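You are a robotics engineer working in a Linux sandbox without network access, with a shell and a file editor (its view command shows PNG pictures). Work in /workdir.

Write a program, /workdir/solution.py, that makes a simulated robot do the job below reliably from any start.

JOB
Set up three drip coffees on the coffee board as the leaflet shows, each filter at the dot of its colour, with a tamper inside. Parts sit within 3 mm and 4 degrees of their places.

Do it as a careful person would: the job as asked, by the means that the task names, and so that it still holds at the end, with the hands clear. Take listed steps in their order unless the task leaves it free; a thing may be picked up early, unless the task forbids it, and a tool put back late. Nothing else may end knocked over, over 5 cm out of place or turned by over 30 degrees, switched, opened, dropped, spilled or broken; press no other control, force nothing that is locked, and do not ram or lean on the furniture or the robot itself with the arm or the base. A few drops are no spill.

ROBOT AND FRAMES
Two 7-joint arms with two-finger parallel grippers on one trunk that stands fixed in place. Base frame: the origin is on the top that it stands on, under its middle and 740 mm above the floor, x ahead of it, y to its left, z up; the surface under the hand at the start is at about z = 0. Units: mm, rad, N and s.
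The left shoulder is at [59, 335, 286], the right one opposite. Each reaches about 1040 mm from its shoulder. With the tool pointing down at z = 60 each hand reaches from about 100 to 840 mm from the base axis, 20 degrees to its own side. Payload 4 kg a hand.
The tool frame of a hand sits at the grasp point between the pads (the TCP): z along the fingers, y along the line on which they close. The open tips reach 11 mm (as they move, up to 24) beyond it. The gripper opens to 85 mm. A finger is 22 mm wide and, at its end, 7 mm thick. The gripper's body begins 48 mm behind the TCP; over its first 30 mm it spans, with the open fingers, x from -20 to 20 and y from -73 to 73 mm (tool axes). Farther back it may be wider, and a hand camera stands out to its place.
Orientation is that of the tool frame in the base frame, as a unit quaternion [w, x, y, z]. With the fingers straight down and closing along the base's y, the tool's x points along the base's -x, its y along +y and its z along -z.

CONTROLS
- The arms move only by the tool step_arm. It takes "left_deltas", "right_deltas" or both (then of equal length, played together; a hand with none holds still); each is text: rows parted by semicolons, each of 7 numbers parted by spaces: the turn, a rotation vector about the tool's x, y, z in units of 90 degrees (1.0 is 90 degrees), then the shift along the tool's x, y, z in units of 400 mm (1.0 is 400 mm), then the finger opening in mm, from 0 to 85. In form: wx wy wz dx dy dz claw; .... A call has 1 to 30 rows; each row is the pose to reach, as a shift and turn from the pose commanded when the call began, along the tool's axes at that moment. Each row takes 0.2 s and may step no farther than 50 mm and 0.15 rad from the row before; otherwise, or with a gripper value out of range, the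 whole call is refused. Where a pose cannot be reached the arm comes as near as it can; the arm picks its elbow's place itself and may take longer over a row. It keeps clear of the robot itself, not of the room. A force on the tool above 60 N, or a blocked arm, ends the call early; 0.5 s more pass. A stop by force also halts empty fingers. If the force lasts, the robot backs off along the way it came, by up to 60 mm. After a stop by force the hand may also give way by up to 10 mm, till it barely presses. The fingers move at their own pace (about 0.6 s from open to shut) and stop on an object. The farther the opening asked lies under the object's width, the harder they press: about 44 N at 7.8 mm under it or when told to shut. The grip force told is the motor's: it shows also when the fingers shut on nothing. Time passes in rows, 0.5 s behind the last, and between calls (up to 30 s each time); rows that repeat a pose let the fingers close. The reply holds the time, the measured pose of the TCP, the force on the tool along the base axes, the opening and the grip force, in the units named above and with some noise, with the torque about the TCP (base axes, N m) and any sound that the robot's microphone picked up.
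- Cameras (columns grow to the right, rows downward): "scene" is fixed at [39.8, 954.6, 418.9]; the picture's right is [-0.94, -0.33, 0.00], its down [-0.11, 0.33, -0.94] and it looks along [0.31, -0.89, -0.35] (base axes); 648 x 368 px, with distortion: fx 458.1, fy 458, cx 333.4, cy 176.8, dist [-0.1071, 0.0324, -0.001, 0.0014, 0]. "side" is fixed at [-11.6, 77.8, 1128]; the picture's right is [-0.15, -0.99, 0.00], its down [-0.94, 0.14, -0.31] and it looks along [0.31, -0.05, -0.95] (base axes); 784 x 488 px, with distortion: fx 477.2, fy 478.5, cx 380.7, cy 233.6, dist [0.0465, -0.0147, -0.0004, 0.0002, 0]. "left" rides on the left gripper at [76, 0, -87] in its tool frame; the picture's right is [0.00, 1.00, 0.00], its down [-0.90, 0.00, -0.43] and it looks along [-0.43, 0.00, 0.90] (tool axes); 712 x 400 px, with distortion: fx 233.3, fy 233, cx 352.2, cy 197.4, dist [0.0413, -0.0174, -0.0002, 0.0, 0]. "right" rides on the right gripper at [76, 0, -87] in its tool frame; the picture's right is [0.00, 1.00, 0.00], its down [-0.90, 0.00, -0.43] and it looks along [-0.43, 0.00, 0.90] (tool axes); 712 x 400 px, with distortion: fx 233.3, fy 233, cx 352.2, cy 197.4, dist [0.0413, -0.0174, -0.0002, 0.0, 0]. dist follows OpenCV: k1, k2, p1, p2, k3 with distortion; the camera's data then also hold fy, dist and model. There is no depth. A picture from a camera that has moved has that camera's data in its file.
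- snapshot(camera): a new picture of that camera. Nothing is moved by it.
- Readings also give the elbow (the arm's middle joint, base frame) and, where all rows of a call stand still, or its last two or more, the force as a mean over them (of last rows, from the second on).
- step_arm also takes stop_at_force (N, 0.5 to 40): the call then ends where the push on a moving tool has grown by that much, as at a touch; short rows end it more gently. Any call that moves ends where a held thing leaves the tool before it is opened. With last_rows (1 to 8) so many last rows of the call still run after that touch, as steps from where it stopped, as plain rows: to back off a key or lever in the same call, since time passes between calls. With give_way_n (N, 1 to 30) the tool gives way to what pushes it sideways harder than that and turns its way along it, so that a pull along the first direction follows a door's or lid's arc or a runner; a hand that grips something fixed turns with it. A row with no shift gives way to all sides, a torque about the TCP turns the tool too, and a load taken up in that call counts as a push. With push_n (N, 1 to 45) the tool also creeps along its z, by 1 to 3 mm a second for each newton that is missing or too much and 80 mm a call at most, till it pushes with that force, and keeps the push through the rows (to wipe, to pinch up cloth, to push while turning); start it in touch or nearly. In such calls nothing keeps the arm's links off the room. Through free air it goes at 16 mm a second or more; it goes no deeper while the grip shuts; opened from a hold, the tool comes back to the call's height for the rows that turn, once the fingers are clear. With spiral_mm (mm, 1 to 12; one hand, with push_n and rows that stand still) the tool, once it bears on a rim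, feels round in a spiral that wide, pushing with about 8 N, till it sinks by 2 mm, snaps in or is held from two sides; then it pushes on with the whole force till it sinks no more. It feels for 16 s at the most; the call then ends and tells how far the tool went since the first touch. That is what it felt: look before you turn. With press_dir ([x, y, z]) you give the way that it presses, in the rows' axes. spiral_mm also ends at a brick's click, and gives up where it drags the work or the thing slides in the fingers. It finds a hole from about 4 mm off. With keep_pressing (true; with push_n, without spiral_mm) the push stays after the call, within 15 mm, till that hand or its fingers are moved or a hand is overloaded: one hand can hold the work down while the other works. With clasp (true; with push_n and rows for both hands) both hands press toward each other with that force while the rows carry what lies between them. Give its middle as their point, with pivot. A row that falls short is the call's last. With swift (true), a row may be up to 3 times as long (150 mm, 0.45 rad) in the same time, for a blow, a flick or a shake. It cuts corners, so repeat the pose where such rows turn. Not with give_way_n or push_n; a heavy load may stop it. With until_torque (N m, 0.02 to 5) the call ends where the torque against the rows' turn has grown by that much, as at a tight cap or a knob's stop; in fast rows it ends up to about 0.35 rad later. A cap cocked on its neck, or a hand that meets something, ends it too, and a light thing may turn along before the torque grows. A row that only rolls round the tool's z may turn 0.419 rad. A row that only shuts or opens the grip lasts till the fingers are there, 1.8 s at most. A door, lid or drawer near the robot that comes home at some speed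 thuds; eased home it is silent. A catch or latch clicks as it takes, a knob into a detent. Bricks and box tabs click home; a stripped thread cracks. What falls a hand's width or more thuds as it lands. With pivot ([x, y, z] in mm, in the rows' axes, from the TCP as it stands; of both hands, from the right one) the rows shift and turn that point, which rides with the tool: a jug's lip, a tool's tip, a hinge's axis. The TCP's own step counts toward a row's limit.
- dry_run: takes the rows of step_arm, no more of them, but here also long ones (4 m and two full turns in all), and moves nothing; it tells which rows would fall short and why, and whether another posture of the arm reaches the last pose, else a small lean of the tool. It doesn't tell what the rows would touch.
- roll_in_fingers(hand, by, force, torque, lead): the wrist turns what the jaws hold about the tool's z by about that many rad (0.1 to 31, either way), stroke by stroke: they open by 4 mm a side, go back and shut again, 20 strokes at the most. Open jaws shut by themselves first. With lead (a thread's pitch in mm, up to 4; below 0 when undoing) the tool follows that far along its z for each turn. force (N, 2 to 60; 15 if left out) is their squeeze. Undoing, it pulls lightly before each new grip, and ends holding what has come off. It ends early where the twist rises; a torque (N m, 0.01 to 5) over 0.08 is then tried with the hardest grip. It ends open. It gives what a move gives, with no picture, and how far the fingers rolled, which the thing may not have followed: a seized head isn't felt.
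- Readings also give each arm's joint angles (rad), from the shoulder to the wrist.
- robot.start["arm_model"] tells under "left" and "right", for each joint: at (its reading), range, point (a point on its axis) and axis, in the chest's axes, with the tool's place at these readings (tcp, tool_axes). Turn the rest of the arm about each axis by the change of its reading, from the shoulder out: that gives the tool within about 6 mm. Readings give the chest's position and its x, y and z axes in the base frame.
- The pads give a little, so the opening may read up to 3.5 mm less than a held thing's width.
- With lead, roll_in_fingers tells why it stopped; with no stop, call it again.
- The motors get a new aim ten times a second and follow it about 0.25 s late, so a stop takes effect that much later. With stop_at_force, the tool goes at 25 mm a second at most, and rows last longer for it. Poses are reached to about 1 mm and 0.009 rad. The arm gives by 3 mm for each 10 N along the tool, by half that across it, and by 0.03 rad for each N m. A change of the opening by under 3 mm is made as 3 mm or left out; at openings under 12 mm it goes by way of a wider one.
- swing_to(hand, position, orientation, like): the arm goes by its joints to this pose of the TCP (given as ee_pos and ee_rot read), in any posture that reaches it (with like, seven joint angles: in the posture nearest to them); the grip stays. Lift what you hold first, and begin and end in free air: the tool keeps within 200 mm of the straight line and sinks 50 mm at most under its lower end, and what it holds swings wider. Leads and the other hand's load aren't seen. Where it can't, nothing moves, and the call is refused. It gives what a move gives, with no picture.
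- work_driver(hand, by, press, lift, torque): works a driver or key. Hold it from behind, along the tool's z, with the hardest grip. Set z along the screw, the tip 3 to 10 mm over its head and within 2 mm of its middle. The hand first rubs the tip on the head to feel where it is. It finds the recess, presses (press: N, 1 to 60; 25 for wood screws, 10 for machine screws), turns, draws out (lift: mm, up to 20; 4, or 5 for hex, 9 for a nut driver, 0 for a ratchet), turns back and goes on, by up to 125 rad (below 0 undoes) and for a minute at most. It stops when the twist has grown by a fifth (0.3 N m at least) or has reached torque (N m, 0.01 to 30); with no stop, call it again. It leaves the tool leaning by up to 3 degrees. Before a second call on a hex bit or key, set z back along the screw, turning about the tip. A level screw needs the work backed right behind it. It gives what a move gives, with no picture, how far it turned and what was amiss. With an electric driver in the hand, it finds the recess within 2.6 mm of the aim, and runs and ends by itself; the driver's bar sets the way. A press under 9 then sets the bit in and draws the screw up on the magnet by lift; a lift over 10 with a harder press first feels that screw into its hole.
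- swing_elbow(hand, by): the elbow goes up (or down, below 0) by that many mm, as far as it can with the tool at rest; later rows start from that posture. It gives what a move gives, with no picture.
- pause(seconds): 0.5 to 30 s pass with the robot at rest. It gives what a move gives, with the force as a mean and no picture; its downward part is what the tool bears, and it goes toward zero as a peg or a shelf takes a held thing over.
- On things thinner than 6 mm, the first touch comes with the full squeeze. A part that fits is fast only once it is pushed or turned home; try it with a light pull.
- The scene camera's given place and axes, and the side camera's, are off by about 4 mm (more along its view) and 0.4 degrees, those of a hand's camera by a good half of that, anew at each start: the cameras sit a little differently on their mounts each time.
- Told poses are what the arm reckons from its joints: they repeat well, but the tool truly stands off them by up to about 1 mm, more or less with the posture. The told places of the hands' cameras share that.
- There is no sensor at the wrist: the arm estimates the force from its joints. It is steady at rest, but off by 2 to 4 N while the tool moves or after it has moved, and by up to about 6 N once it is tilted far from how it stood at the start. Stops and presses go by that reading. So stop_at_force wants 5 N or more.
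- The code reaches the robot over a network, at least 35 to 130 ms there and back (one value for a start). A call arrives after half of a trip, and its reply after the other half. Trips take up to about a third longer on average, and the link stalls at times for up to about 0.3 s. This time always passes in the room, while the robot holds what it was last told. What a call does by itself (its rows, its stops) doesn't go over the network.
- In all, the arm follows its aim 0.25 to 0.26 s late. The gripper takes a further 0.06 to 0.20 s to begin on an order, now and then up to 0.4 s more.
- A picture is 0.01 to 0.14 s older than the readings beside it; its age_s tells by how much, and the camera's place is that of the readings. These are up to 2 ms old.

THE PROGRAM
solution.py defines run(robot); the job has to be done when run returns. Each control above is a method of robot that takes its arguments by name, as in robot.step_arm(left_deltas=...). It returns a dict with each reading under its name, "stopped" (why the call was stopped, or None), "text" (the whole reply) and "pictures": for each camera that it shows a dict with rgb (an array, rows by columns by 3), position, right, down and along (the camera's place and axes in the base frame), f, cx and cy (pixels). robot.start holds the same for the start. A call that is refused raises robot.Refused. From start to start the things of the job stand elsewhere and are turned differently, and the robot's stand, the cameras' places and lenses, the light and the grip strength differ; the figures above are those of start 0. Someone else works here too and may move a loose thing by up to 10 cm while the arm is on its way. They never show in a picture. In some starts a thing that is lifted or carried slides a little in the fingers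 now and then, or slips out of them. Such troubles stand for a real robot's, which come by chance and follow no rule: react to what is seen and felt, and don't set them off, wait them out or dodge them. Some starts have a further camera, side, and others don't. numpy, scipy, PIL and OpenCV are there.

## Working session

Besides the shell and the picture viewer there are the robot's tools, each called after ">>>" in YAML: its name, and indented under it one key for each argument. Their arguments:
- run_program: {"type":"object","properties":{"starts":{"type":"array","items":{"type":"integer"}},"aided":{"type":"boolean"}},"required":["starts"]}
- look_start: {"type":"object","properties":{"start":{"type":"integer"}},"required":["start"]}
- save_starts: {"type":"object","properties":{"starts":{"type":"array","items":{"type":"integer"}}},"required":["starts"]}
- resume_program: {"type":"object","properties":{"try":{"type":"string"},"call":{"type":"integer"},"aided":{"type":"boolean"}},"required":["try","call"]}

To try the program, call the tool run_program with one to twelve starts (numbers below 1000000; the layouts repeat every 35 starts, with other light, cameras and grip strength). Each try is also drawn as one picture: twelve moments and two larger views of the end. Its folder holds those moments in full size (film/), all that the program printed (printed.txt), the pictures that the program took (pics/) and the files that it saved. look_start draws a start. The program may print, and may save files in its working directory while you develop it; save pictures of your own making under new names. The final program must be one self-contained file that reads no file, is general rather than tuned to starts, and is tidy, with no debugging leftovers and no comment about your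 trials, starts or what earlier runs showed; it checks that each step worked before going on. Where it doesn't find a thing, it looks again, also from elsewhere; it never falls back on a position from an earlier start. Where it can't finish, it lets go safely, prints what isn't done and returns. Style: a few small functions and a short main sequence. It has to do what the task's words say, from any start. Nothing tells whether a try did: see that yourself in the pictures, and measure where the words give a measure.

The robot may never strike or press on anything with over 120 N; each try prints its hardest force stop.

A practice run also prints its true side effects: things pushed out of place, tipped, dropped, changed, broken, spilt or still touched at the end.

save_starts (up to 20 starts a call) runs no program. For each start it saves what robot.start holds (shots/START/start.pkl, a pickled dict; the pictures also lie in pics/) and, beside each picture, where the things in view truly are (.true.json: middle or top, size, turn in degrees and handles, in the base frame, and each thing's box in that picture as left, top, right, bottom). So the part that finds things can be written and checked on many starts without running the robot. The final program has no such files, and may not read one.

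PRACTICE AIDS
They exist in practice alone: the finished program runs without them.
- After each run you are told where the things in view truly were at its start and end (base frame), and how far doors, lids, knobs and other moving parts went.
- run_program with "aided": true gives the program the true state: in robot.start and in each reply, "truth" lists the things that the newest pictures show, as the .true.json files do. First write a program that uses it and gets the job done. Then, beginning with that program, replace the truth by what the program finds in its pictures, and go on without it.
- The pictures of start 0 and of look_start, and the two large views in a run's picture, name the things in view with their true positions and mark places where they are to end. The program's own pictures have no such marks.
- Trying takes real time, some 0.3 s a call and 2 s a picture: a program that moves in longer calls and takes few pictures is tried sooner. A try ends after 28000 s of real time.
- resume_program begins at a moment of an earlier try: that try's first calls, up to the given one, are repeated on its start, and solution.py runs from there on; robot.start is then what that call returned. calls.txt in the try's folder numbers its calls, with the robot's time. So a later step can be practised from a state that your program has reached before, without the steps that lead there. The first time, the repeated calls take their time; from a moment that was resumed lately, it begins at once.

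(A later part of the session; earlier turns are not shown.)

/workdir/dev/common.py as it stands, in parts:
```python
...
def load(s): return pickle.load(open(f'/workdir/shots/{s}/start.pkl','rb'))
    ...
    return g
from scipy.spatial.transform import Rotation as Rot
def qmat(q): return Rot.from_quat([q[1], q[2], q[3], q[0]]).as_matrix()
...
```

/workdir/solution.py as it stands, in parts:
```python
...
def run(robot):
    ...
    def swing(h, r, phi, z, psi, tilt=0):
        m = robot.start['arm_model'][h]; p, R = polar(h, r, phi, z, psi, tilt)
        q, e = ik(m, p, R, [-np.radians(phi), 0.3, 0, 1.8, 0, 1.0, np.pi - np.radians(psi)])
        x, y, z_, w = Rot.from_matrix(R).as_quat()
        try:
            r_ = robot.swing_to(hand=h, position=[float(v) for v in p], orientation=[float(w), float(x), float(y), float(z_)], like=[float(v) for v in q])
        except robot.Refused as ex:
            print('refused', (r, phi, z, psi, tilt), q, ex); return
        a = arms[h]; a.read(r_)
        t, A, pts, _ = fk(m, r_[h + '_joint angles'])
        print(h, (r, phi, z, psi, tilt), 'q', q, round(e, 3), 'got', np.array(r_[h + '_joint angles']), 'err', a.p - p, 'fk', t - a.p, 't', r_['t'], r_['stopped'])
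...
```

View /workdir/view/a.png

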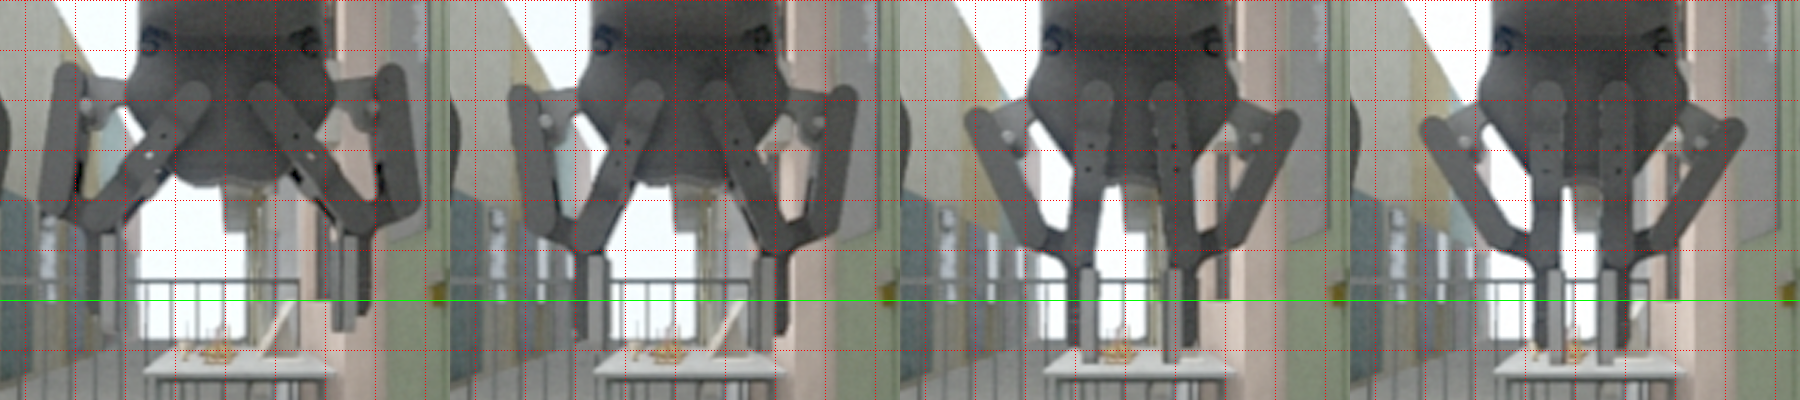

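```bash
mkdir -p /workdir/dev/src; cd /workdir/dev/src; cat > 10_head.py <<'EOF'
"""Sets up three drip coffees on the coffee board, in the order of the leaflet.

Lengths are in mm and angles in rad, in the base frame unless said otherwise.
A part's place is its foot: the middle of its underside.
"""
from dataclasses import dataclass, field, replace

import cv2
import numpy as np
from scipy.optimize import least_squares
from scipy.spatial.transform import Rotation


@dataclass(frozen=True)
class Kind:
    radius: float
    height: float
    seat: float = 0      # height of its foot in the finished stack
    width: float = 0     # its width where it is gripped
    grip: float = 0      # height of that spot over its foot
    tips: float = 0      # how far down the finger tips may go
    opening: float = 0   # finger opening on the way to it
    plunge: float = 0    # how deep it goes into the part below
    max_tilt: float = 0  # greatest lean of the hand when it is set in


KINDS = {
    'glass': Kind(29, 82, 12, 57, 76, 56, 80, 12, 0.65),
    'plate': Kind(39, 16, 88, 77.5, 13, 3, 85, 6, 0.65),
    'cup': Kind(28, 60, 90, 56, 50, 36, 78, 14, 0.65),
    'tamper': Kind(24.5, 35, 110, 13, 30, 23, 36, 40, 0.3),
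    'lid': Kind(30, 28, 143, 15, 23, 15, 38, 7, 0.65),
    'tin': Kind(43, 100),
}
STEPS = ('glass', 'plate', 'cup', 'tamper', 'lid')
COLOURS = ('red', 'blue', 'gold')
COLOURED = ('plate', 'cup', 'lid')

BOARD_SIZE = np.array([120.0, 336.0, 24.0])
RECESS_PITCH, RECESS_X, DOT_X, DOT_RADIUS = 108.0, 6.0, -43.0, 9.0
LEAFLET_WIDTH, LEAFLET_LENGTH, LEAFLET_DEPTH, LEAFLET_LEAN = 420.0, 305.0, 193.0, np.radians(30)

UP = np.array([0.0, 0.0, 1.0])
DOWN = np.diag([-1.0, 1.0, -1.0])
CAMERA_OUT = 76.0


@dataclass(eq=False)
class Part:
    kind: str
    colour: str | None
    foot: np.ndarray
    axis: np.ndarray = field(default_factory=UP.copy)

    def __str__(self):
        return f'{self.colour or ""} {self.kind}'.strip()


class Trouble(Exception):
    """A step did not work; the message says why."""


def turn(axis, angle):
    return Rotation.from_rotvec(np.multiply.outer(angle, axis)).as_matrix()


def apart(a, b):
    return float(np.hypot(a[0] - b[0], a[1] - b[1]))


def circle(radius, z=0.0, count=48):
    a = np.linspace(0, 2 * np.pi, count, endpoint=False)
    return np.stack([radius * np.cos(a), radius * np.sin(a), np.full(count, float(z))], 1)


EOF
cat > 40_arm.py <<'EOF'
# ---------------------------------------------------------------- arms

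@dataclass(frozen=True)
class Pose:
    """A tool pose: pointing down, leant by tilt about the line of closing, turned by yaw."""
    at: np.ndarray
    yaw: float
    tilt: float = 0.0

    @property
    def axes(self):
        return turn(UP, self.yaw) @ turn([0, 1, 0], self.tilt) @ DOWN

    @property
    def ahead(self):
        """The level direction from the hand's camera to its fingers."""
        return np.array([np.cos(self.yaw), np.sin(self.yaw), 0.0])

    def moved(self, shift):
        return replace(self, at=self.at + shift)

    def raised(self, z):
        """This pose, lifted to z if it is lower."""
        return self.moved(UP * max(z - self.at[2], 0))


def tip_reach(width):
    """How far the finger tips stand beyond the TCP at this opening."""
    return np.sqrt(57.15 ** 2 - (width / 2 - 5.6) ** 2) - 32.65


class Arm:
    def __init__(self, robot, hand):
        self.robot, self.hand = robot, hand
        self.side = 1 if hand == 'left' else -1
        model = robot.start['arm_model'][hand]
        joints = np.array(model['point'] + [model['tcp']]) + robot.start['chest position']
        self.shoulder = np.append(joints[0, :2], joints[1, 2])
        self.lengths = np.linalg.norm(np.diff(joints[[1, 3, 5, 7]], axis=0), axis=1)
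        self.limits = np.array(model['range'])
        self.claw = 85.0
        self.mount_error = np.zeros(6)
        self.read(robot.start)

    def read(self, reply, aim=None):
        """Takes in a reply and keeps track of the commanded pose, from which rows count."""
        self.at = np.array(reply[self.hand + '_ee_pos'])
        self.axes = Rotation.from_quat(reply[self.hand + '_ee_rot'], scalar_first=True).as_matrix()
        self.width = reply[self.hand + '_width']
        self.joints = np.array(reply[self.hand + '_joint angles'])
        self.elbow = np.array(reply[self.hand + '_elbow'])
        self.aim_at, self.aim_axes = self.at, self.axes
        if aim is None or reply['stopped']:
            return False
        lag = Rotation.from_matrix(self.axes @ aim.axes.T).as_rotvec()
        if np.linalg.norm(self.at - aim.at) > 4 or np.linalg.norm(lag) > 0.03:
            return False
        self.aim_at = aim.at + 0.3 * (self.at - aim.at)
        self.aim_axes = Rotation.from_rotvec(0.3 * lag).as_matrix() @ aim.axes
        return True

    @property
    def pose(self):
        axes = self.aim_axes
        yaw = np.arctan2(-axes[0, 1], axes[1, 1])
        return Pose(self.aim_at, yaw, np.arctan2(axes[2, 0], -axes[2, 2]))

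    def polar(self, pose):
        """Radius, bearing, height, twist and tilt about the shoulder, alike for both arms."""
        x, y = pose.at[:2] - self.shoulder[:2]
        bearing = np.arctan2(self.side * y, x)
        twist = (self.side * pose.yaw - bearing + 0.3) % (2 * np.pi) - 0.3
        return np.array([np.hypot(x, y), bearing, pose.at[2], twist, pose.tilt])

    def from_polar(self, radius, bearing, z, twist=0.35, tilt=0.0):
        x, y = self.shoulder[:2] + radius * np.array([np.cos(bearing), self.side * np.sin(bearing)])
        return Pose(np.array([x, y, z]), self.side * (bearing + twist), tilt)

    def posture(self, pose):
        """Joint angles with the elbow up, or None if the pose is out of easy reach."""
        upper, fore, hand = self.lengths
        mirror = np.diag([1, self.side, 1])
        axes = mirror @ pose.axes @ mirror
        x, y, z = mirror @ (pose.at - self.shoulder) - hand * axes[:, 2]
        span, bearing = np.linalg.norm([x, y, z]), np.arctan2(y, x)
        if not upper - fore < span < upper + fore - 12:
            return None
        elbow = np.pi - np.arccos((upper ** 2 + fore ** 2 - span ** 2) / (2 * upper * fore))
        lean = np.arctan2(np.hypot(x, y), z) - np.arccos((upper ** 2 + span ** 2 - fore ** 2) / (2 * upper * span))
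        wrist = (turn(UP, bearing) @ turn([0, 1, 0], lean + elbow)).T @ axes
        joints = np.array([-bearing, lean, 0, elbow, -np.arctan2(wrist[1, 2], wrist[0, 2]),
                           np.arccos(np.clip(wrist[2, 2], -1, 1)), np.arctan2(-wrist[2, 1], wrist[2, 0])])
        inside = (joints > self.limits[:, 0] + 0.06) & (joints < self.limits[:, 1] - 0.06)
        return joints if inside.all() and abs(joints[4]) < 1.2 else None

    def line(self, a, b, step=40.0):
        """Poses along the straight way from a to b."""
        spin = (b.yaw - a.yaw + np.pi) % (2 * np.pi) - np.pi
        count = int(max(np.linalg.norm(b.at - a.at) / step, np.hypot(spin, b.tilt - a.tilt) / 0.12)) + 1
        return [Pose(a.at + k * (b.at - a.at), a.yaw + k * spin, a.tilt + k * (b.tilt - a.tilt))
                for k in np.arange(1, count + 1) / count]

    def arc(self, a, b):
        """Poses along the way round the shoulder from a to b."""
        a, b = self.polar(a), self.polar(b)
        d = b - a
        length = np.linalg.norm([d[0], max(a[0], b[0]) * d[1], d[2]])
        count = int(max(length / 40, np.hypot(d[1] + d[3], d[4]) / 0.12)) + 1
        return [self.from_polar(*(a + k * d)) for k in np.arange(1, count + 1) / count]

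    def follow(self, poses, **options):
        """Moves through the poses; tells whether the last one was reached."""
        for first in range(0, len(poses), 30):
            rows = []
            for pose in poses[first:first + 30]:
                spin = Rotation.from_matrix(self.aim_axes.T @ pose.axes).as_rotvec() / (np.pi / 2)
                shift = self.aim_axes.T @ (pose.at - self.aim_at) / 400
                rows.append(' '.join(f'{v:.6f}' for v in (*spin, *shift, self.claw)))
            reply = self.robot.step_arm(**{self.hand + '_deltas': ';'.join(rows)}, **options)
            self.stopped = reply['stopped']
            reached = self.read(reply, pose)
            note('move', self, pose, reply, reached)  # DEV
            if not reached:
                return False
        return True

    def go(self, pose, step=40.0, **options):
        return self.follow(self.line(self.pose, pose, step), **options)

    def fingers(self, opening):
        self.claw = float(np.clip(opening, 0, 85))
        self.follow([self.pose])

    def swing(self, pose):
        """Goes to the pose by the joints, which also puts the elbow up again."""
        joints = self.posture(pose)
        if joints is None:
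            return False
        quaternion = Rotation.from_matrix(pose.axes).as_quat(scalar_first=True)
        try:
            reply = self.robot.swing_to(hand=self.hand, position=pose.at.tolist(),
                                        orientation=quaternion.tolist(), like=joints.tolist())
        except self.robot.Refused as error:
            note('refused', str(error))  # DEV
            return False
        self.stopped = reply['stopped']
        note('swing', self, pose, reply, None)  # DEV
        return self.read(reply, pose)

    def body(self):
        """The arm as balls (x, y, z, radius)."""
        wrist = self.at - self.lengths[2] * self.axes[:, 2]
        chain = [self.shoulder * [1, 1, 0], self.shoulder, self.elbow, wrist, self.at - 60 * self.axes[:, 2]]
        return np.vstack([np.c_[np.linspace(a, b, 14), np.full(14, radius)]
                          for a, b, radius in zip(chain, chain[1:], (52, 62, 55, 80))])


EOF
cat > 50_room.py <<'EOF'
# ---------------------------------------------------------------- keeping clear

MAST_BALLS = np.c_[np.linspace([0, 0, 100], [-150, 0, 800], 30), np.full(30, 26)]
MAST_BOXES = [(np.array([0, 0, 92]), np.eye(3), np.array([77, 29, 17])),
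              (np.array([0, 0, 40]), np.eye(3), np.array([44, 44, 40]))]


def hand_balls(width):
    """The hand with its wrist and cameras as balls (x, y, z, radius), in the tool frame."""
    tip, pad = tip_reach(width), width / 2
    finger = [(x, pad + 6, tip - back, 7) for x in (-5, 5) for back in (7, 18, 29)]
    finger += [(0, pad + 14, tip - 46, 20), (0, (pad + 72) / 2, (tip - 124) / 2, 17), (0, 53, -78, 18),
               (0, 16, -80, 32), (62, 28, -157, 22)]
    middle = [(86, 0, -100, 24), (58, 0, -115, 14), (62, 0, -157, 22), (-42, 0, -100, 26)]
    middle += [(0, 0, -back, 43) for back in range(120, 340, 35)]
    return np.vstack([finger, np.multiply(finger, [1, -1, 1, 1]), middle])


def load_balls(held):
    """The outline of a held part as balls, in the tool frame."""
    kind = KINDS[held.kind]
    top = kind.height if kind.width > 20 else 8
    rims = np.vstack([circle(kind.radius - 3, z, 12) for z in (3, top / 2, top - 3)])
    return np.c_[held.foot + rims @ axes_along(held.axis).T, np.full(len(rims), 3)]


def axes_along(axis):
    """A frame whose z is the axis."""
    return Rotation.align_vectors([axis], [UP])[0].as_matrix()


def outside(gaps):
    """Signed distance to a convex solid, given the gaps to its faces on the last axis."""
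    return np.linalg.norm(np.maximum(gaps, 0), axis=-1) + np.minimum(gaps.max(-1), 0)


class Obstacles:
    def __init__(self, parts, boxes, balls):
        self.posts = np.array([(*p.foot[:2], KINDS[p.kind].radius, p.foot[2] + KINDS[p.kind].height)
                               for p in parts]).reshape(-1, 4)
        self.boxes = MAST_BOXES + boxes
        self.balls = np.vstack([MAST_BALLS, balls])

    def clearance(self, poses, shape):
        """The least gap between the shape, at any of the poses, and the obstacles."""
        points = np.vstack([pose.at + shape[:, :3] @ pose.axes.T for pose in poses])
        around = np.linalg.norm(points[:, None, :2] - self.posts[:, :2], axis=2) - self.posts[:, 2]
        gaps = [outside(np.dstack([around, points[:, 2:] - self.posts[:, 3]])).min(1, initial=np.inf),
                (cdist(points, self.balls[:, :3]) - self.balls[:, 3]).min(1)]
        gaps += [outside(np.abs((points - middle) @ axes) - half) for middle, axes, half in self.boxes]
        return float((np.min(gaps, 0) - np.tile(shape[:, 3], len(poses))).min())


@dataclass
class Board:
    middle: np.ndarray
    yaw: float
    order: tuple

    def point(self, colour, x, z):
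        y = (1 - self.order.index(colour)) * RECESS_PITCH
        return np.append(self.middle, 0) + turn(UP, self.yaw) @ [x, y, z]

    def dot(self, colour):
        return self.point(colour, DOT_X, BOARD_SIZE[2])

    def seat(self, colour, kind):
        return self.point(colour, RECESS_X, KINDS[kind].seat)

    def box(self):
        return np.append(self.middle, BOARD_SIZE[2] / 2), turn(UP, self.yaw), BOARD_SIZE / 2


def leaflet_boxes(front, yaw):
    """The leaflet, given the middle of its lower edge, and the wall that it may stand against."""
    level = turn(UP, yaw)
    leant = level @ turn([0, 1, 0], LEAFLET_LEAN)
    half = np.array([LEAFLET_DEPTH, LEAFLET_WIDTH + 10, LEAFLET_LENGTH]) / 2
    back = front[0] + LEAFLET_DEPTH + 10
    return [(front + leant @ (half * [1, 0, 1]), leant, half),
            (np.array([back + 100, 0, 0]), np.eye(3), np.array([100, 2000, 2000]))]


EOF
sed -i 's/^from scipy.spatial.transform import Rotation/from scipy.spatial.distance import cdist\nfrom scipy.spatial.transform import Rotation/' 10_head.py
cat > 05_dev.py <<'EOF'
import json as _json, time as _time
_LOG = []
def note(what, *a):
    import numpy as np
    if what in ('move', 'swing'):
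        arm, pose, reply, reached = a
        err = np.round(arm.at - pose.at, 1)
        extra = [l for l in reply['text'].split('\n') if 'short' in l or 'sound' in l or 'heard' in l]
        if reply['stopped'] or extra or reached is False or what == 'swing':
            print(f"  t{reply['t']} {what} {arm.hand} {np.round(pose.at, 1)} yaw {pose.yaw:.2f} tilt {pose.tilt:.2f} err {err} w {arm.width} F {reply[arm.hand + '_force']} q {arm.joints} {reply['stopped']} {extra}")
    elif what == 'pic':
        tag, arm, reply, info = a
        _LOG.append(dict(tag=tag, hand=arm.hand, at=arm.at.tolist(), axes=arm.axes.tolist(), width=arm.width, truth=reply.get('truth'), info=info, pos=list(map(float, reply['pictures'][arm.hand]['position']))))
        _json.dump(_LOG, open('piclog.json', 'w'))
    else:
        print(what, *[np.round(v, 2) if isinstance(v, (np.ndarray, float)) else v for v in a])


EOF
cat > 60_aided.py <<'EOF'
NAMES = {'small coffee glass': 'glass', 'drip plate': 'plate', 'filter cup': 'cup', 'coffee tamper': 'tamper', 'filter lid': 'lid'}
def true_parts(truth):
    out = []
    for t in truth:
        for n, k in NAMES.items():
            if t['name'].endswith(n):
                c = t['name'].split()[0]
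                p = Part(k, c if c in COLOURS else None, np.array(t['centre']) - UP * KINDS[k].height / 2); p.tilt = t['tilt']
                if abs(p.foot[2]) < 1: p.foot[2] = 0
                out.append(p)
        if t['name'].startswith('coffee tin'):
            out.append(Part('tin', None, np.array(t['centre']) * [1, 1, 0]))
    return out

TILTS = np.radians([0, -12, 12, -24, 24, -34, 34])
TWISTS = np.radians(np.arange(15, 345, 15))

def grip_pose(part, yaw, tilt):
    kind = KINDS[part.kind]
    overlap = (kind.grip - kind.tips - 9 * abs(np.sin(tilt))) / np.cos(tilt)
    pose = Pose(part.foot + kind.grip * part.axis, yaw, tilt)
    return pose.moved(pose.axes[:, 2] * (overlap - tip_reach(kind.width)))

def in_tool(part, at, axes):
    return replace(part, foot=axes.T @ (part.foot - at), axis=axes.T @ part.axis)

def setting_pose(held, foot, yaw):
    pose = Pose(foot, yaw, np.arctan2(held.axis[0], -held.axis[2]))
    return pose.moved(-pose.axes @ held.foot)

def backed(pose, rise):
    return pose.moved(pose.axes[:, 2] * rise / pose.axes[2, 2])

class Job:
    def __init__(self, robot):
        self.robot = robot
        self.arms = [Arm(robot, 'left'), Arm(robot, 'right')]
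        self.loose, self.placed, self.fixtures, self.board = [], [], [], None
        self.held = None

    def look(self, arm, tag, **info):
        r = self.robot.snapshot(camera=arm.hand)
        note('pic', tag, arm, r, info)
        return r['truth']

    def obstacles(self, arm, skip=(), board=True):
        other = self.arms[arm.hand == 'left']
        balls = np.vstack([other.body(), arm.body()[:14]])
        boxes = self.fixtures + ([self.board.box()] if self.board and board else [])
        return Obstacles([p for p in self.loose + self.placed if p not in skip], boxes, balls)

    def free_height(self):
        return max([p.foot[2] + KINDS[p.kind].height for p in self.loose + self.placed] + [24]) + 18

    def travel(self, arm, goal):
        shape = hand_balls(arm.width)
        hang = 25
        if self.held:
            shape = np.vstack([shape, load_balls(self.held)]); hang = -(arm.axes @ self.held.foot)[2]
        obstacles = self.obstacles(arm)
        start = arm.pose
        ways = []
        for height in np.arange(self.free_height() + hang, 360, 30):
            way = arm.arc(start.raised(height), goal.raised(height))
            ways.append((min(obstacles.clearance(way, shape), 14), -height, way))
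            if ways[-1][0] >= 14: break
        c, height, way = max(ways, key=lambda w: w[:2])
        if c < 14: note('tight way', c, height)
        way = arm.line(start, start.raised(-height)) + way + arm.line(way[-1], goal)
        if not arm.follow(way):
            raise Trouble('travel')

    def park(self, arm):
        goal = arm.from_polar(330, 1.25, 320)
        if np.linalg.norm(goal.at - arm.at) > 10:
            self.travel(arm, goal)
            arm.swing(goal)

    def cost(self, arm, poses, gap):
        if gap < 2 or any(arm.posture(p) is None for p in poses): return np.inf
        return 10 * np.exp(-gap / 10) + 0.15 * abs(arm.polar(poses[0])[3] - 0.5)

    def pick_options(self, arm, part, tilt):
        kind = KINDS[part.kind]
        obstacles = self.obstacles(arm, [part]); bearing = arm.polar(Pose(part.foot, 0))[1]
        without_board = self.obstacles(arm, [part], board=False)
        for twist in TWISTS:
            pose = grip_pose(part, arm.side * (bearing + twist), tilt)
            way = [backed(pose, rise) for rise in (0, 25, 50, 75, self.free_height())]
            if any(arm.posture(p) is None for p in (way[0], way[-1])): continue
            gap = min(obstacles.clearance(way, hand_balls(kind.opening)),
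                      without_board.clearance(way[1:], load_balls(in_tool(part, pose.at, pose.axes))) + 10)
            yield self.cost(arm, way[:1], gap), pose

    def set_options(self, arm, held, foot):
        obstacles = self.obstacles(arm, [p for p in self.placed + self.loose if apart(p.foot, foot) < 15]); bearing = arm.polar(Pose(foot, 0))[1]
        for twist in TWISTS:
            pose = setting_pose(held, foot, arm.side * (bearing + twist))
            above = pose.moved(UP * (self.free_height() - foot[2]))
            way = [pose, above, self.view_pose(above, foot)]
            if any(arm.posture(p) is None for p in way): continue
            yield self.cost(arm, way[:1], obstacles.clearance(way, hand_balls(min(KINDS[held.kind].width + 12, 85)))), pose

    def view_pose(self, pose, spot):
        camera = pose.at + pose.axes @ [CAMERA_OUT, 0, -87]
        return pose.moved((spot - camera) * [1, 1, 0])

    def plan(self, part, foot, max_tilt):
        best = (np.inf, None, None)
        for tilt in TILTS:
            for arm in self.arms:
                base = 3 * abs(tilt) + apart(arm.shoulder, part.foot) / 500
                if abs(tilt) > max_tilt or base > best[0]: continue
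                cost, pose = min(self.pick_options(arm, part, tilt), key=lambda o: o[0], default=(np.inf, None))
                if base + cost < best[0]:
                    cost += min((c for c, _ in self.set_options(arm, in_tool(part, pose.at, pose.axes), foot)), default=np.inf)
                    if base + cost < best[0]: best = (base + cost, arm, pose)
        return best

    def nearest(self, truth, part, at=None):
        at = part.foot if at is None else at
        return min((p for p in true_parts(truth) if p.kind == part.kind and p.colour == part.colour), key=lambda p: np.linalg.norm(p.foot - at))

    def pick(self, part, foot, max_tilt):
        kind = KINDS[part.kind]
        for _ in range(4):
            cost, arm, pose = self.plan(part, foot, max_tilt)
            if arm is None: return None
            note('pick', str(part), part.foot, arm.hand, arm.polar(pose), cost)
            self.park(self.arms[arm.hand == 'left'])
            arm.claw = kind.opening
            above = backed(pose, self.free_height() + 25 - pose.at[2])
            self.travel(arm, above)
            if abs(arm.joints[2]) > 0.4: arm.swing(above)
            seen = self.nearest(self.look(arm, 'far', kind=part.kind, colour=part.colour), part)
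            if apart(seen.foot, part.foot) < 5:
                arm.go(backed(pose, kind.height - kind.tips + 12))
                seen = self.nearest(self.look(arm, 'near', kind=part.kind, colour=part.colour), part)
            moved = apart(seen.foot, part.foot); part.foot = seen.foot
            if moved < 5: break
            note('moved', moved, arm.at)
        pose = grip_pose(part, pose.yaw, pose.tilt)
        arm.go(backed(pose, kind.height - kind.tips + 5))
        arm.go(pose, stop_at_force=10)
        arm.fingers(kind.width - 10)
        note('gripped', arm.width)
        self.loose.remove(part)
        self.held = in_tool(part, arm.at, arm.axes)
        if not arm.go(backed(pose, self.free_height() - part.foot[2])): raise Trouble('lift')
        return arm

    def update_held(self, arm, truth):
        want = arm.at + arm.axes @ self.held.foot
        seen = self.nearest(truth, self.held, want)
        d = arm.axes.T @ (seen.foot - want)
        if np.linalg.norm(d) > 1.8 or seen.tilt > 1:
            note('SLID', d, seen.tilt)
            self.held.foot = self.held.foot + d

    def put(self, arm, foot, colour):
        kind = KINDS[self.held.kind]
        cost, pose = min(self.set_options(arm, self.held, foot), key=lambda o: o[0])
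        note('put', foot, arm.polar(pose), cost)
        above = pose.moved(UP * (self.free_height() - foot[2]))
        self.travel(arm, self.view_pose(above, foot))
        self.update_held(arm, self.look(arm, 'view', kind=self.held.kind, colour=self.held.colour, spot=colour, foot=foot.tolist()))
        pose = setting_pose(self.held, foot, pose.yaw)
        above = pose.moved(UP * (self.free_height() - foot[2]))
        hover = pose.moved(UP * (kind.plunge + 8))
        if not arm.follow(arm.line(arm.pose, above) + arm.line(above, hover)): raise Trouble('hover')
        self.update_held(arm, self.look(arm, 'hover', kind=self.held.kind, colour=self.held.colour, spot=colour, foot=foot.tolist()))
        pose = setting_pose(self.held, foot, pose.yaw)
        arm.go(pose.moved(UP * (kind.plunge + 3)))
        arm.go(pose.moved(UP * -12), stop_at_force=7)
        note('seated at', str(self.held), arm.at + arm.axes @ self.held.foot - foot)
        part = replace(self.held, foot=foot, axis=UP); self.held = None
        arm.fingers(kind.width + (10 if kind.width > 20 else 7))
        arm.go(arm.pose.moved(UP * 55))
        seen = self.nearest(self.look(arm, 'check', kind=part.kind, colour=part.colour, spot=colour, foot=foot.tolist()), part)
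        note('RESULT', str(part), seen.foot - foot, seen.tilt)
        return part

    def free_spot(self, part):
        obstacles = self.obstacles(self.arms[0], [part])
        spots = [np.array([x, y, 0.0]) for x in range(180, 520, 20) for y in range(-200, 201, 20)]
        ball = np.array([[0, 0, 0, 0.]])
        return max(spots, key=lambda s: obstacles.clearance([Pose(s + UP * 12, 0)], ball))

    def survey(self):
        truth = []
        for arm in self.arms[::-1]:
            arm.swing(arm.from_polar(330, 1.25, 320))
        for arm in self.arms:
            for r, b in [(260, 75), (470, 40), (260, 25), (470, 5), (470, -30), (260, -25), (260, -70)]:
                arm.follow(arm.arc(arm.pose, arm.from_polar(r, np.radians(b), 320)))
                truth = self.look(arm, 'survey') + truth
            known = {t['name']: t for t in truth}
            b = known['coffee board']
            self.board = Board(np.array(b['centre'][:2]), np.radians(b['yaw'] + 90), COLOURS)
            mid = self.board.dot('blue')
            bearing = arm.polar(Pose(mid, 0))[1]
            if arm.hand == 'left':
                for dy in (-20, 20):
                    arm.follow(arm.arc(arm.pose, Pose(mid * [1, 1, 0] + [120, dy, 330], 0, -0.4)))
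                    truth = self.look(arm, 'leaflet') + truth
            for yaw, z, back in [(0, 290, 40), (0, 150, 30), (np.pi / 2, 200, 0), (np.pi, 150, 30), (np.pi, 290, 40)]:
                pose = Pose(mid * [1, 1, 0] + UP * z, arm.side * yaw)
                arm.follow(arm.arc(arm.pose, pose.moved(pose.ahead * back)))
                truth = self.look(arm, 'calib') + truth
            arm.follow(arm.arc(arm.pose, arm.from_polar(330, 1.25, 320)))
        for p in true_parts(truth):
            if all(apart(p.foot, q.foot) > 20 for q in self.loose) and (p.kind == 'tin' or sum(q.kind == p.kind and q.colour == p.colour for q in self.loose) < (1 if p.colour else 3)): self.loose.append(p)
        leaf = [t for t in truth if t['name'] == 'leaflet']
        note('leaflet', leaf[:1], 'board', b['centre'], b['yaw'], len(self.loose), sorted({t['name'] for t in truth}))
        c, yaw = (np.array(leaf[0]['centre']), np.radians(leaf[0]['yaw'] + 90)) if leaf else (np.array(b['centre']) + [310, 0, 0], 0)
        self.fixtures = leaflet_boxes(c * [1, 1, 0] - turn(UP, yaw)[:, 0] * 96, yaw)

def run(robot):
    np.set_printoptions(suppress=True, linewidth=200)
    job = Job(robot)
    job.survey()
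    for kind in STEPS:
        for colour in COLOURS:
            foot = job.board.seat(colour, kind)
            part = min((p for p in job.loose if p.kind == kind and p.colour in (None, colour)), key=lambda p: apart(p.foot, foot))
            for attempt in range(4):
                try:
                    arm = job.pick(part, foot, KINDS[kind].max_tilt)
                    if arm is None:
                        spot = job.free_spot(part)
                        arm = job.pick(part, spot, 1)
                        part = job.put(arm, spot, None); job.loose.append(part)
                        continue
                    job.placed.append(job.put(arm, foot, colour))
                    break
                except Trouble as e:
                    arm = min(job.arms, key=lambda a: a.at[2])
                    note('TROUBLE', str(e), arm.at, arm.width)
                    job.look(arm, 'trouble')
                    arm.fingers(85); job.held = None
                    arm.go(arm.pose.raised(250))
                    part = job.nearest(job.look(arm, 'trouble'), part, arm.at * [1, 1, 0]); note('lies', part.foot, part.tilt)
                    job.loose = [p for p in job.loose if apart(p.foot, part.foot) > 10] + [part]
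                    if part.tilt > 5 or part.foot[2] > 30: break
    for arm in job.arms: job.park(arm)
EOF
cat 05_dev.py 10_head.py 40_arm.py 50_room.py 60_aided.py > /workdir/solution.py
cd /workdir; python3 -c "
import sys; sys.path.insert(0,'dev')
from common import load
from solution import *
class R: start=load(1)
np.set_printoptions(precision=3,suppress=True)
for h in ('left','right'):
    a=Arm(R,h); print(a.shoulder,a.lengths, a.pose)
    for t in [(300,0,200,20,30),(115,0,150,25,30),(400,-60,200,250,0)]:
        print(a.posture(a.from_polar(t[0],np.radians(t[1]),t[2],np.radians(t[3]),np.radians(t[4]))))
"
```

```text
[ 60.  330.1 285.6] [420.881 314.432 309.5  ] Pose(at=array([399.3, 227.3, 335.4]), yaw=np.float64(-0.0), tilt=np.float64(0.0))
[-0.118  0.488  0.     1.728  0.116  1.438  2.956]
None
[ 1.047  0.334  0.     1.822 -0.     0.985 -1.222]
[  60.  -329.9  285.6] [420.824 314.396 309.5  ] Pose(at=array([ 435.4, -148.3,  330.6]), yaw=np.float64(-0.0), tilt=np.float64(0.0))
[-0.118  0.488  0.     1.728  0.116  1.438  2.956]
None
[ 1.047  0.334  0.     1.822 -0.     0.986 -1.222]
```

```bash
cd /workdir/dev/src; sed -i 's/elbow, -np.arctan2(wrist\[1, 2\]/elbow, np.arctan2(wrist[1, 2]/' 40_arm.py; cat 05_dev.py 10_head.py 40_arm.py 50_room.py 60_aided.py > /workdir/solution.py
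```

```text
(no output)
```

>>> run_program:
  starts: [1]
  aided: true

```text
start 1: the program ran to its end; ended at 428 s after 324 calls; force stops 0; side effects: none; picture: runs/007_start1/film.png
truly, at the start (base frame, mm): small coffee glass middle [460.0, 402.0, 41.0], turned -88.0 degrees; red drip plate middle [391.0, 524.0, 8.0], turned 124.0 degrees; red filter cup middle [593.0, -249.0, 30.0], turned -4.0 degrees; coffee tamper middle [249.0, -270.0, 18.0], turned 153.0 degrees; red filter lid middle [156.0, 87.0, 14.0], turned -75.0 degrees; small coffee glass middle [132.0, 220.0, 41.0], turned -55.0 degrees; blue drip plate middle [475.0, 290.0, 8.0], turned 46.0 degrees; blue filter cup middle [455.0, 51.0, 30.0], turned -50.0 degrees; coffee tamper middle [408.0, -100.0, 18.0], turned -21.0 degrees; blue filter lid middle [533.0, -72.0, 14.0], turned -173.0 degrees; small coffee glass middle [509.0, 510.0, 41.0], turned -136.0 degrees; gold drip plate middle [231.0, 551.0, 8.0], turned -177.0 degrees; gold filter cup middle [299.0, -358.0, 30.0], turned -152.0 degrees; coffee tamper middle [445.0, -215.0, 18.0], turned 0.0 degrees; gold filter lid middle [304.0, -135.0, 14.0], turned 73.0 degrees; coffee board middle [338.0, 200.0, 12.0], turned -90.0 degrees
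truly, at the end (base frame, mm): small coffee glass middle [344.0, 308.0, 57.0], turned -141.0 degrees; red drip plate middle [344.0, 308.0, 100.0], turned 134.0 degrees; red filter cup middle [344.0, 309.0, 126.0], turned -7.0 degrees; coffee tamper middle [344.0, 92.0, 136.0], turned -168.0 degrees; red filter lid middle [344.0, 308.0, 164.0], turned -41.0 degrees; small coffee glass middle [344.0, 199.0, 57.0], turned -113.0 degrees; blue drip plate middle [344.0, 200.0, 100.0], turned 102.0 degrees; blue filter cup middle [345.0, 200.0, 126.0], turned -17.0 degrees; coffee tamper middle [343.0, 308.0, 136.0], turned -79.0 degrees; blue filter lid middle [345.0, 200.0, 164.0], turned -158.0 degrees; small coffee glass middle [345.0, 93.0, 57.0], turned -123.0 degrees; gold drip plate middle [344.0, 92.0, 100.0], turned 3.0 degrees; gold filter cup middle [344.0, 92.0, 126.0], turned 180.0 degrees; coffee tamper middle [346.0, 199.0, 136.0], turned 45.0 degrees; gold filter lid middle [344.0, 93.0, 164.0], turned 80.0 degrees
93.1 147. ] yaw 0.45 tilt 0.21 err [-0.3  0.1 19.8] w 12.9 F [0.3, 0.2, 0.8] q [ 0.684  0.785 -0.461  1.248  0.209  1.349  2.48 ] stopped in row 2 (right hand): the force on the tool changed by as much as was asked; the commanded pose now lies on the row's line, as far along as the tool got []
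seated at tamper [-0.21 -0.    7.79]
RESULT tamper [0.  0.  8.5] 0
pick red lid [156.  87.   0.] left [261.37  -1.19  39.47   1.05   0.  ] 0.7
  t358.8 swing right [ 164.1 -643.1  320. ] yaw -1.60 tilt 0.00 err [ 1.5 -0.4  0.6] w 19.5 F [0.6, -0.5, -1.3] q [-0.986  0.058  0.283  1.759 -0.017  1.33   2.817] None []
  t367.6 swing left [156.  87. 193.] yaw -0.15 tilt 0.00 err [-0.9  0.7 -0.5] w 37.6 F [-2.3, -0.1, 2.9] q [ 0.229  0.136 -1.038  2.206  0.15   0.869  1.93 ] None []
gripped 14.9
put [344. 308. 143.] [285.01  -0.08 182.     0.52  -0.  ] 0.04
  t381.2 move left [344.2 308.3 170. ] yaw 0.45 tilt -0.00 err [ 0.2  0.3 18.7] w 14.9 F [-1.0, 0.6, 3.3] q [ 0.318  0.103  0.276  2.185 -0.042  0.85   2.679] stopped in row 1 (left hand): the force on the tool changed by as much as was asked; the commanded pose now lies on the row's line, as far along as the tool got []
seated at red lid [0.37 0.04 6.7 ]
RESULT red lid [0. 0. 7.] 0
pick blue lid [533. -72.   0.] left [620.82  -0.7   39.47   0.52   0.  ] 1.51
gripped 14.9
put [344. 200. 143.] [312.16  -0.43 182.6    0.52  -0.  ] 0.17
  t400.4 move left [343.8 200.1 170.6] yaw 0.09 tilt -0.00 err [ 1.2 -0.2 18.9] w 14.9 F [-1.5, 0.2, 3.4] q [ 0.489  0.168  0.077  2.1   -0.017  0.873  2.648] stopped in row 1 (left hand): the force on the tool changed by as much as was asked; the commanded pose now lies on the row's line, as far along as the tool got []
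seated at blue lid [ 1.24 -0.3   6.9 ]
RESULT blue lid [1. 0. 7.] 0
pick gold lid [ 304. -135.    0.] left [525.22  -1.09  39.47   0.52   0.  ] 1.22
gripped 14.9
put [344.  92. 143.] [370.75  -0.7  183.     0.26   0.  ] 0.16
  t418.4 move left [344.5  92.4 171. ] yaw -0.44 tilt 0.00 err [ 0.5 -0.2 18.7] w 14.9 F [-1.7, -0.8, 2.7] q [ 0.602  0.295 -0.11   1.923  0.037  0.925  2.847] stopped in row 1 (left hand): the force on the tool changed by as much as was asked; the commanded pose now lies on the row's line, as far along as the tool got []
seated at gold lid [ 0.53 -0.28  6.7 ]
RESULT gold lid [0. 1. 7.] 0
  t428.3 swing left [164.1 643.3 320. ] yaw 1.60 tilt 0.00 err [-1.5 -0.6  0.3] w 22.4 F [-2.4, 0.8, 2.4] q [-0.578  0.047  0.73   1.778 -0.04   1.325  2.857] None []
```

```bash
cd /workdir/runs; d=$(ls -d *_start1 | tail -1); echo $d; ls $d; cut -c1-200 $d/printed.txt | grep -v "force on the tool\|swing"
```

```text
007_start1
calls.txt
film
film.png
piclog.json
pics
printed.txt
solution.py
leaflet [{'name': 'leaflet', 'centre': [650.0, 228.0, 133.0], 'size': [420.0, 193.0, 265.0], 'yaw': -92.0, 'tilt': 0, 'foot_top_z': [0.0, 265.0]}] board [338.0, 200.0, 12.0] -90.0 16 ['blue drip plate
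pick glass [460. 402.   0.] left [406.41   0.18  75.71   0.52   0.  ] 0.95
moved 91.08 [460.5 402.5 142.5]
pick glass [370. 416.   0.] left [321.68   0.27  75.71   1.05   0.  ] 0.92
gripped 56.8
put [344. 308.  12.] [284.95  -0.08  87.7    0.52  -0.01] 0.09
  t109.2 move left [344.1 307.9  75.7] yaw 0.45 tilt -0.01 err [ 0.1  0.2 15.9] w 56.8 F [-2.7, -0.9, 2.1] q [ 0.017  0.346 -0.072  2.332  0.061  0.457  2.557] stopped in row 1 (left hand): the force 
seated at glass [0.22 0.11 3.9 ]
RESULT glass [0. 0. 4.] 0
pick glass [132. 220.   0.] left [132.27  -0.99  77.67   2.88  -0.42] 2.15
gripped 57.1
put [344. 200.  12.] [311.69  -0.43  90.4    1.31  -0.42] 0.24
  t129.4 move left [343.1 199.6  78.4] yaw 0.88 tilt -0.42 err [ 0.6 -0.4 15.8] w 57.1 F [-1.0, -1.3, 2.7] q [1.075 0.45  0.311 2.3   0.586 0.527 0.946] stopped in row 1 (left hand): the force on the 
seated at glass [ 0.65 -0.69  3.8 ]
RESULT glass [ 0. -1.  4.] 0
pick glass [509. 510.   0.] left [483.7    0.38  75.71   0.52   0.  ] 1.34
gripped 56.8
put [344.  92.  12.] [370.13  -0.7   88.     1.83  -0.01] 0.3
  t148.4 move left [343.8  92.5  76. ] yaw 1.13 tilt -0.01 err [ 0.9  0.3 15.8] w 56.8 F [-1.6, 0.6, 2.5] q [ 0.672  0.476 -0.035  2.059  0.045  0.609  1.267] stopped in row 1 (left hand): the force o
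seated at glass [1.01 0.34 3.8 ]
RESULT glass [1. 1. 4.] 0
pick red plate [391. 524.   0.] left [383.61   0.53  16.9    0.52   0.  ] 0.94
gripped 77.5
put [344. 308.  88.] [284.37  -0.08 105.4    1.31  -0.  ] 0.14
  t165.0 move left [343.5 307.6  93.4] yaw 1.23 tilt -0.00 err [ 0.5  0.3 15.6] w 77.5 F [0.3, -1.0, 0.7] q [ 0.061  0.297 -0.016  2.306  0.01   0.536  1.822] stopped in row 1 (left hand): the force o
seated at red plate [0.59 0.29 3.6 ]
RESULT red plate [0. 0. 4.] 0
pick blue plate [475. 290.   0.] left [417.76  -0.09  18.47   0.78   0.21] 2.46
gripped 77.2
put [344. 200.  88.] [311.99  -0.42 106.8    2.09   0.21] 0.66
  t181.9 move left [344.3 201.6  94.8] yaw 1.66 tilt 0.21 err [-0.1  0.1 16. ] w 77.2 F [-1.6, 0.3, 3.0] q [ 0.124  0.316 -0.119  2.309 -0.365  0.476  1.569] stopped in row 1 (left hand): the force on
seated at blue plate [-0.06  0.07  4.  ]
RESULT blue plate [0. 0. 4.] 0
pick gold plate [231. 551.   0.] left [279.35   0.91  16.9    0.52   0.  ] 1.32
gripped 75.9
put [344.  92.  88.] [370.47  -0.69 105.5    5.23  -0.  ] 0.77
  t202.9 move left [344.6  92.9  93.5] yaw -1.74 tilt -0.00 err [-0.2 -0.5 15.7] w 75.9 F [-2.2, -0.7, 3.2] q [ 1.03   0.456  0.454  2.061 -0.312  0.688 -1.775] stopped in row 1 (left hand): the force
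seated at gold plate [-0.13 -0.49  3.7 ]
RESULT gold plate [0. 0. 4.] 0
pick red cup [ 593. -249.    0.] right [539.89  -0.15  57.36   1.04   0.21] 2.47
gripped 56.1
put [344. 308.  90.] [697.9   -1.15 148.2    2.09   0.21] 0.3
  t235.3 move right [345.  307.1 136.2] yaw -0.94 tilt 0.21 err [ 0.4  0.4 18. ] w 56.1 F [-0.5, 0.4, -0.1] q [ 1.072  1.014  0.028  0.719 -0.223  1.321  1.189] stopped in row 1 (right hand): the forc
seated at red cup [0.38 0.45 6.  ]
RESULT red cup [1. 1. 6.] 0
pick blue cup [455.  51.   0.] right [548.73  -0.77  55.93   0.52   0.  ] 1.61
gripped 56.1
put [344. 200.  90.] [601.39  -1.08 146.2    0.26  -0.  ] 0.21
  t254.6 move right [344.3 200.1 134.2] yaw 0.82 tilt -0.00 err [ 0.4  0.5 17.7] w 56.1 F [0.2, 0.0, 1.0] q [ 0.962  0.838 -0.251  1.107  0.199  1.216  2.758] stopped in row 1 (right hand): the force 
seated at blue cup [0.34 0.42 5.7 ]
RESULT blue cup [0. 0. 6.] 0
pick gold cup [ 299. -358.    0.] right [242.     0.12  57.36   0.52   0.21] 1.42
gripped 55.4
put [344.  92.  90.] [508.01  -0.97 148.1    2.09   0.21] 0.27
  t276.9 move right [345.1  90.6 136.1] yaw -1.12 tilt 0.21 err [-0.2  0.1 17.7] w 55.4 F [-0.3, 0.9, 0.7] q [ 0.67   0.586 -0.288  1.628 -0.04   0.853  1.145] stopped in row 1 (right hand): the force
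seated at gold cup [-0.14  0.22  5.7 ]
RESULT gold cup [0. 0. 6.] 0
pick tamper [ 408. -100.    0.] right [420.55  -0.58  48.83   0.52   0.21] 1.85
gripped 12.9
put [344. 308. 110.] [696.1   -1.15 158.9    2.09   0.21] 0.34
  t299.2 move right [346.3 304.6 146.9] yaw -0.94 tilt 0.21 err [ 0.2  0.4 19.9] w 12.9 F [-0.6, -1.1, -0.7] q [ 1.096  1.007  0.115  0.695 -0.297  1.368  1.208] stopped in row 2 (right hand): the for
seated at tamper [-0.03  0.43  7.91]
RESULT tamper [0.  0.  8.5] 0
pick tamper [ 445. -215.    0.] right [401.78  -0.29  47.49   0.52   0.  ] 0.92
gripped 12.9
put [344. 200. 110.] [601.11  -1.08 158.1    0.52  -0.  ] 0.11
  t323.1 move right [344.4 199.7 146.1] yaw 0.56 tilt -0.00 err [ 0.4  0.6 20.2] w 12.9 F [-1.0, 1.3, 1.0] q [ 1.009  0.815 -0.15   1.087  0.119  1.246  2.546] stopped in row 2 (right hand): the force
seated at tamper [0.49 0.48 8.2 ]
RESULT tamper [ 2.  -1.   8.5] 0
pick tamper [ 249. -270.    0.] right [201.74  -0.3   48.83   0.51   0.21] 1.21
gripped 12.9
put [344.  92. 110.] [511.59  -0.97 159.     0.52   0.21] 0.16
  t347.2 move right [347.7  93.1 147. ] yaw 0.45 tilt 0.21 err [-0.3  0.1 19.8] w 12.9 F [0.3, 0.2, 0.8] q [ 0.684  0.785 -0.461  1.248  0.209  1.349  2.48 ] stopped in row 2 (right hand): the force o
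seated at tamper [-0.21 -0.    7.79]
RESULT tamper [0.  0.  8.5] 0
pick red lid [156.  87.   0.] left [261.37  -1.19  39.47   1.05   0.  ] 0.7
gripped 14.9
put [344. 308. 143.] [285.01  -0.08 182.     0.52  -0.  ] 0.04
  t381.2 move left [344.2 308.3 170. ] yaw 0.45 tilt -0.00 err [ 0.2  0.3 18.7] w 14.9 F [-1.0, 0.6, 3.3] q [ 0.318  0.103  0.276  2.185 -0.042  0.85   2.679] stopped in row 1 (left hand): the force o
seated at red lid [0.37 0.04 6.7 ]
RESULT red lid [0. 0. 7.] 0
pick blue lid [533. -72.   0.] left [620.82  -0.7   39.47   0.52   0.  ] 1.51
gripped 14.9
put [344. 200. 143.] [312.16  -0.43 182.6    0.52  -0.  ] 0.17
  t400.4 move left [343.8 200.1 170.6] yaw 0.09 tilt -0.00 err [ 1.2 -0.2 18.9] w 14.9 F [-1.5, 0.2, 3.4] q [ 0.489  0.168  0.077  2.1   -0.017  0.873  2.648] stopped in row 1 (left hand): the force o
seated at blue lid [ 1.24 -0.3   6.9 ]
RESULT blue lid [1. 0. 7.] 0
pick gold lid [ 304. -135.    0.] left [525.22  -1.09  39.47   0.52   0.  ] 1.22
gripped 14.9
put [344.  92. 143.] [370.75  -0.7  183.     0.26   0.  ] 0.16
  t418.4 move left [344.5  92.4 171. ] yaw -0.44 tilt 0.00 err [ 0.5 -0.2 18.7] w 14.9 F [-1.7, -0.8, 2.7] q [ 0.602  0.295 -0.11   1.923  0.037  0.925  2.847] stopped in row 1 (left hand): the force 
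seated at gold lid [ 0.53 -0.28  6.7 ]
RESULT gold lid [0. 1. 7.] 0
```

View /workdir/runs/007_start1/film.png

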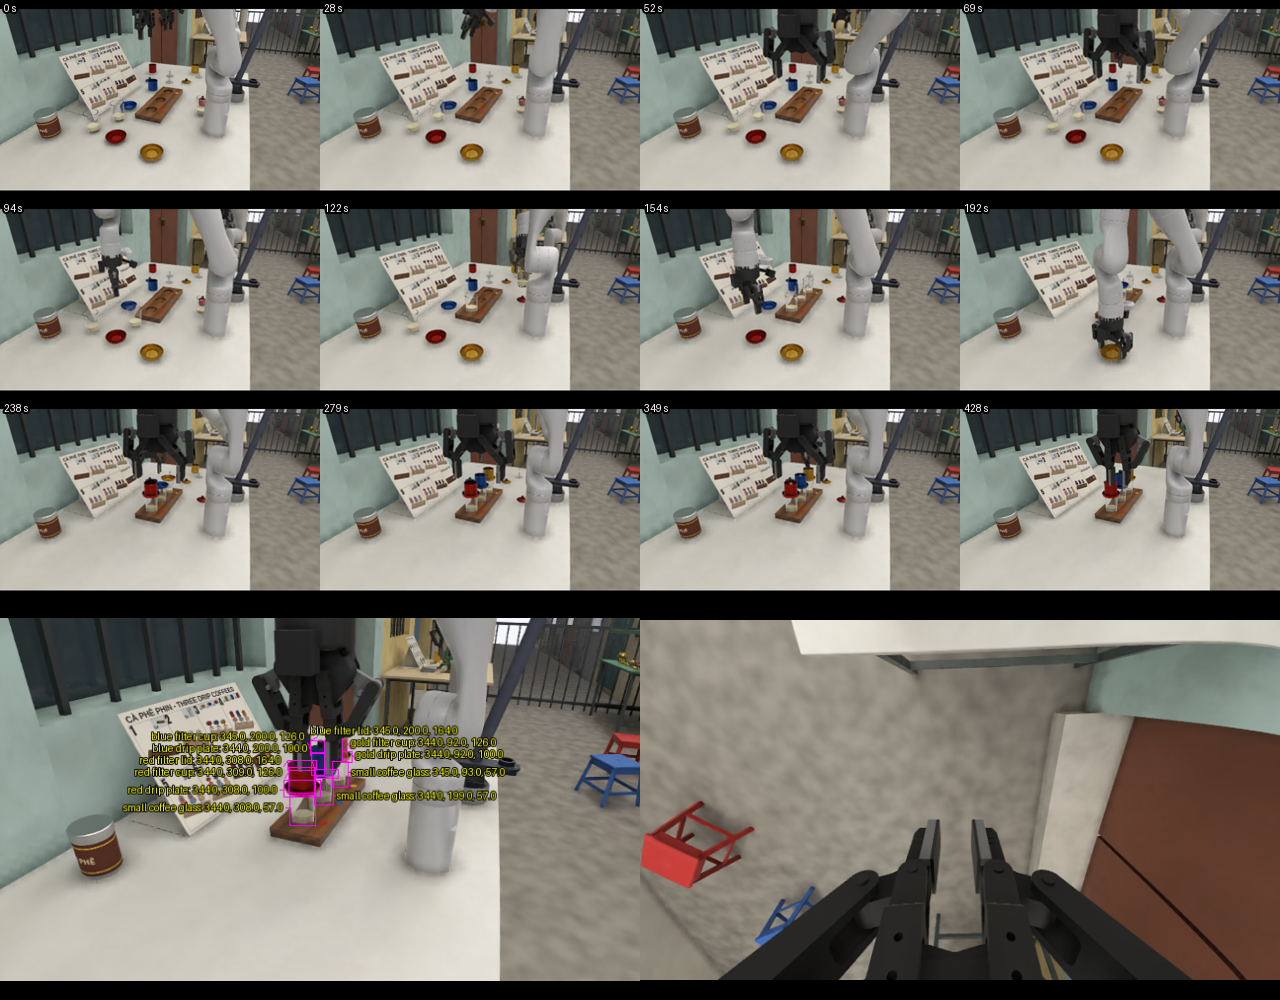

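```bash
cd /workdir/dev/src; python3 - <<'EOF'
import re
s=open('10_head.py').read()
s=s.replace("Kind(29, 82, 12, 57, 76, 56, 80, 12,","Kind(29, 82, 16, 57, 76, 56, 80, 8,").replace("Kind(39, 16, 88,","Kind(39, 16, 92,").replace("Kind(28, 60, 90, 56, 50, 36, 78, 14","Kind(28, 60, 96, 56, 50, 36, 78, 12").replace("Kind(24.5, 35, 110, 13, 30, 23, 36, 40","Kind(24.5, 35, 118, 13, 30, 23, 36, 38").replace("Kind(30, 28, 143, 15, 23, 15, 38, 7","Kind(30, 28, 150, 15, 23, 15, 38, 6")
open('10_head.py','w').write(s)
s=open('60_aided.py').read()
s=s.replace("10 * np.exp(-gap / 10)","10 * np.exp(-gap / 6)").replace("            if abs(arm.joints[2]) > 0.4: arm.swing(above)\n","").replace("            self.travel(arm, goal)\n            arm.swing(goal)\n","            self.travel(arm, goal)\n").replace("UP * -12), stop","UP * -3), stop")
s=s.replace("    job = Job(robot)\n","    job = Job(robot); t0 = _time.time()\n").replace("    for arm in job.arms: job.park(arm)","    for arm in job.arms: job.park(arm)\n    print('wall', _time.time() - t0, 'cpu', _time.process_time()); print('.' * 1500)")
open('60_aided.py','w').write(s)
s=open('05_dev.py').read()
s=s.replace("if reply['stopped'] or extra or reached is False or what == 'swing':","if 'as much as was asked' in (reply['stopped'] or '') and not extra: print(f\"  touch t{reply['t']} err {err}\")\n        elif reply['stopped'] or extra or reached is False:")
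open('05_dev.py','w').write(s)
EOF
cat 05_dev.py 10_head.py 40_arm.py 50_room.py 60_aided.py > /workdir/solution.py
```

```text
(no output)
```

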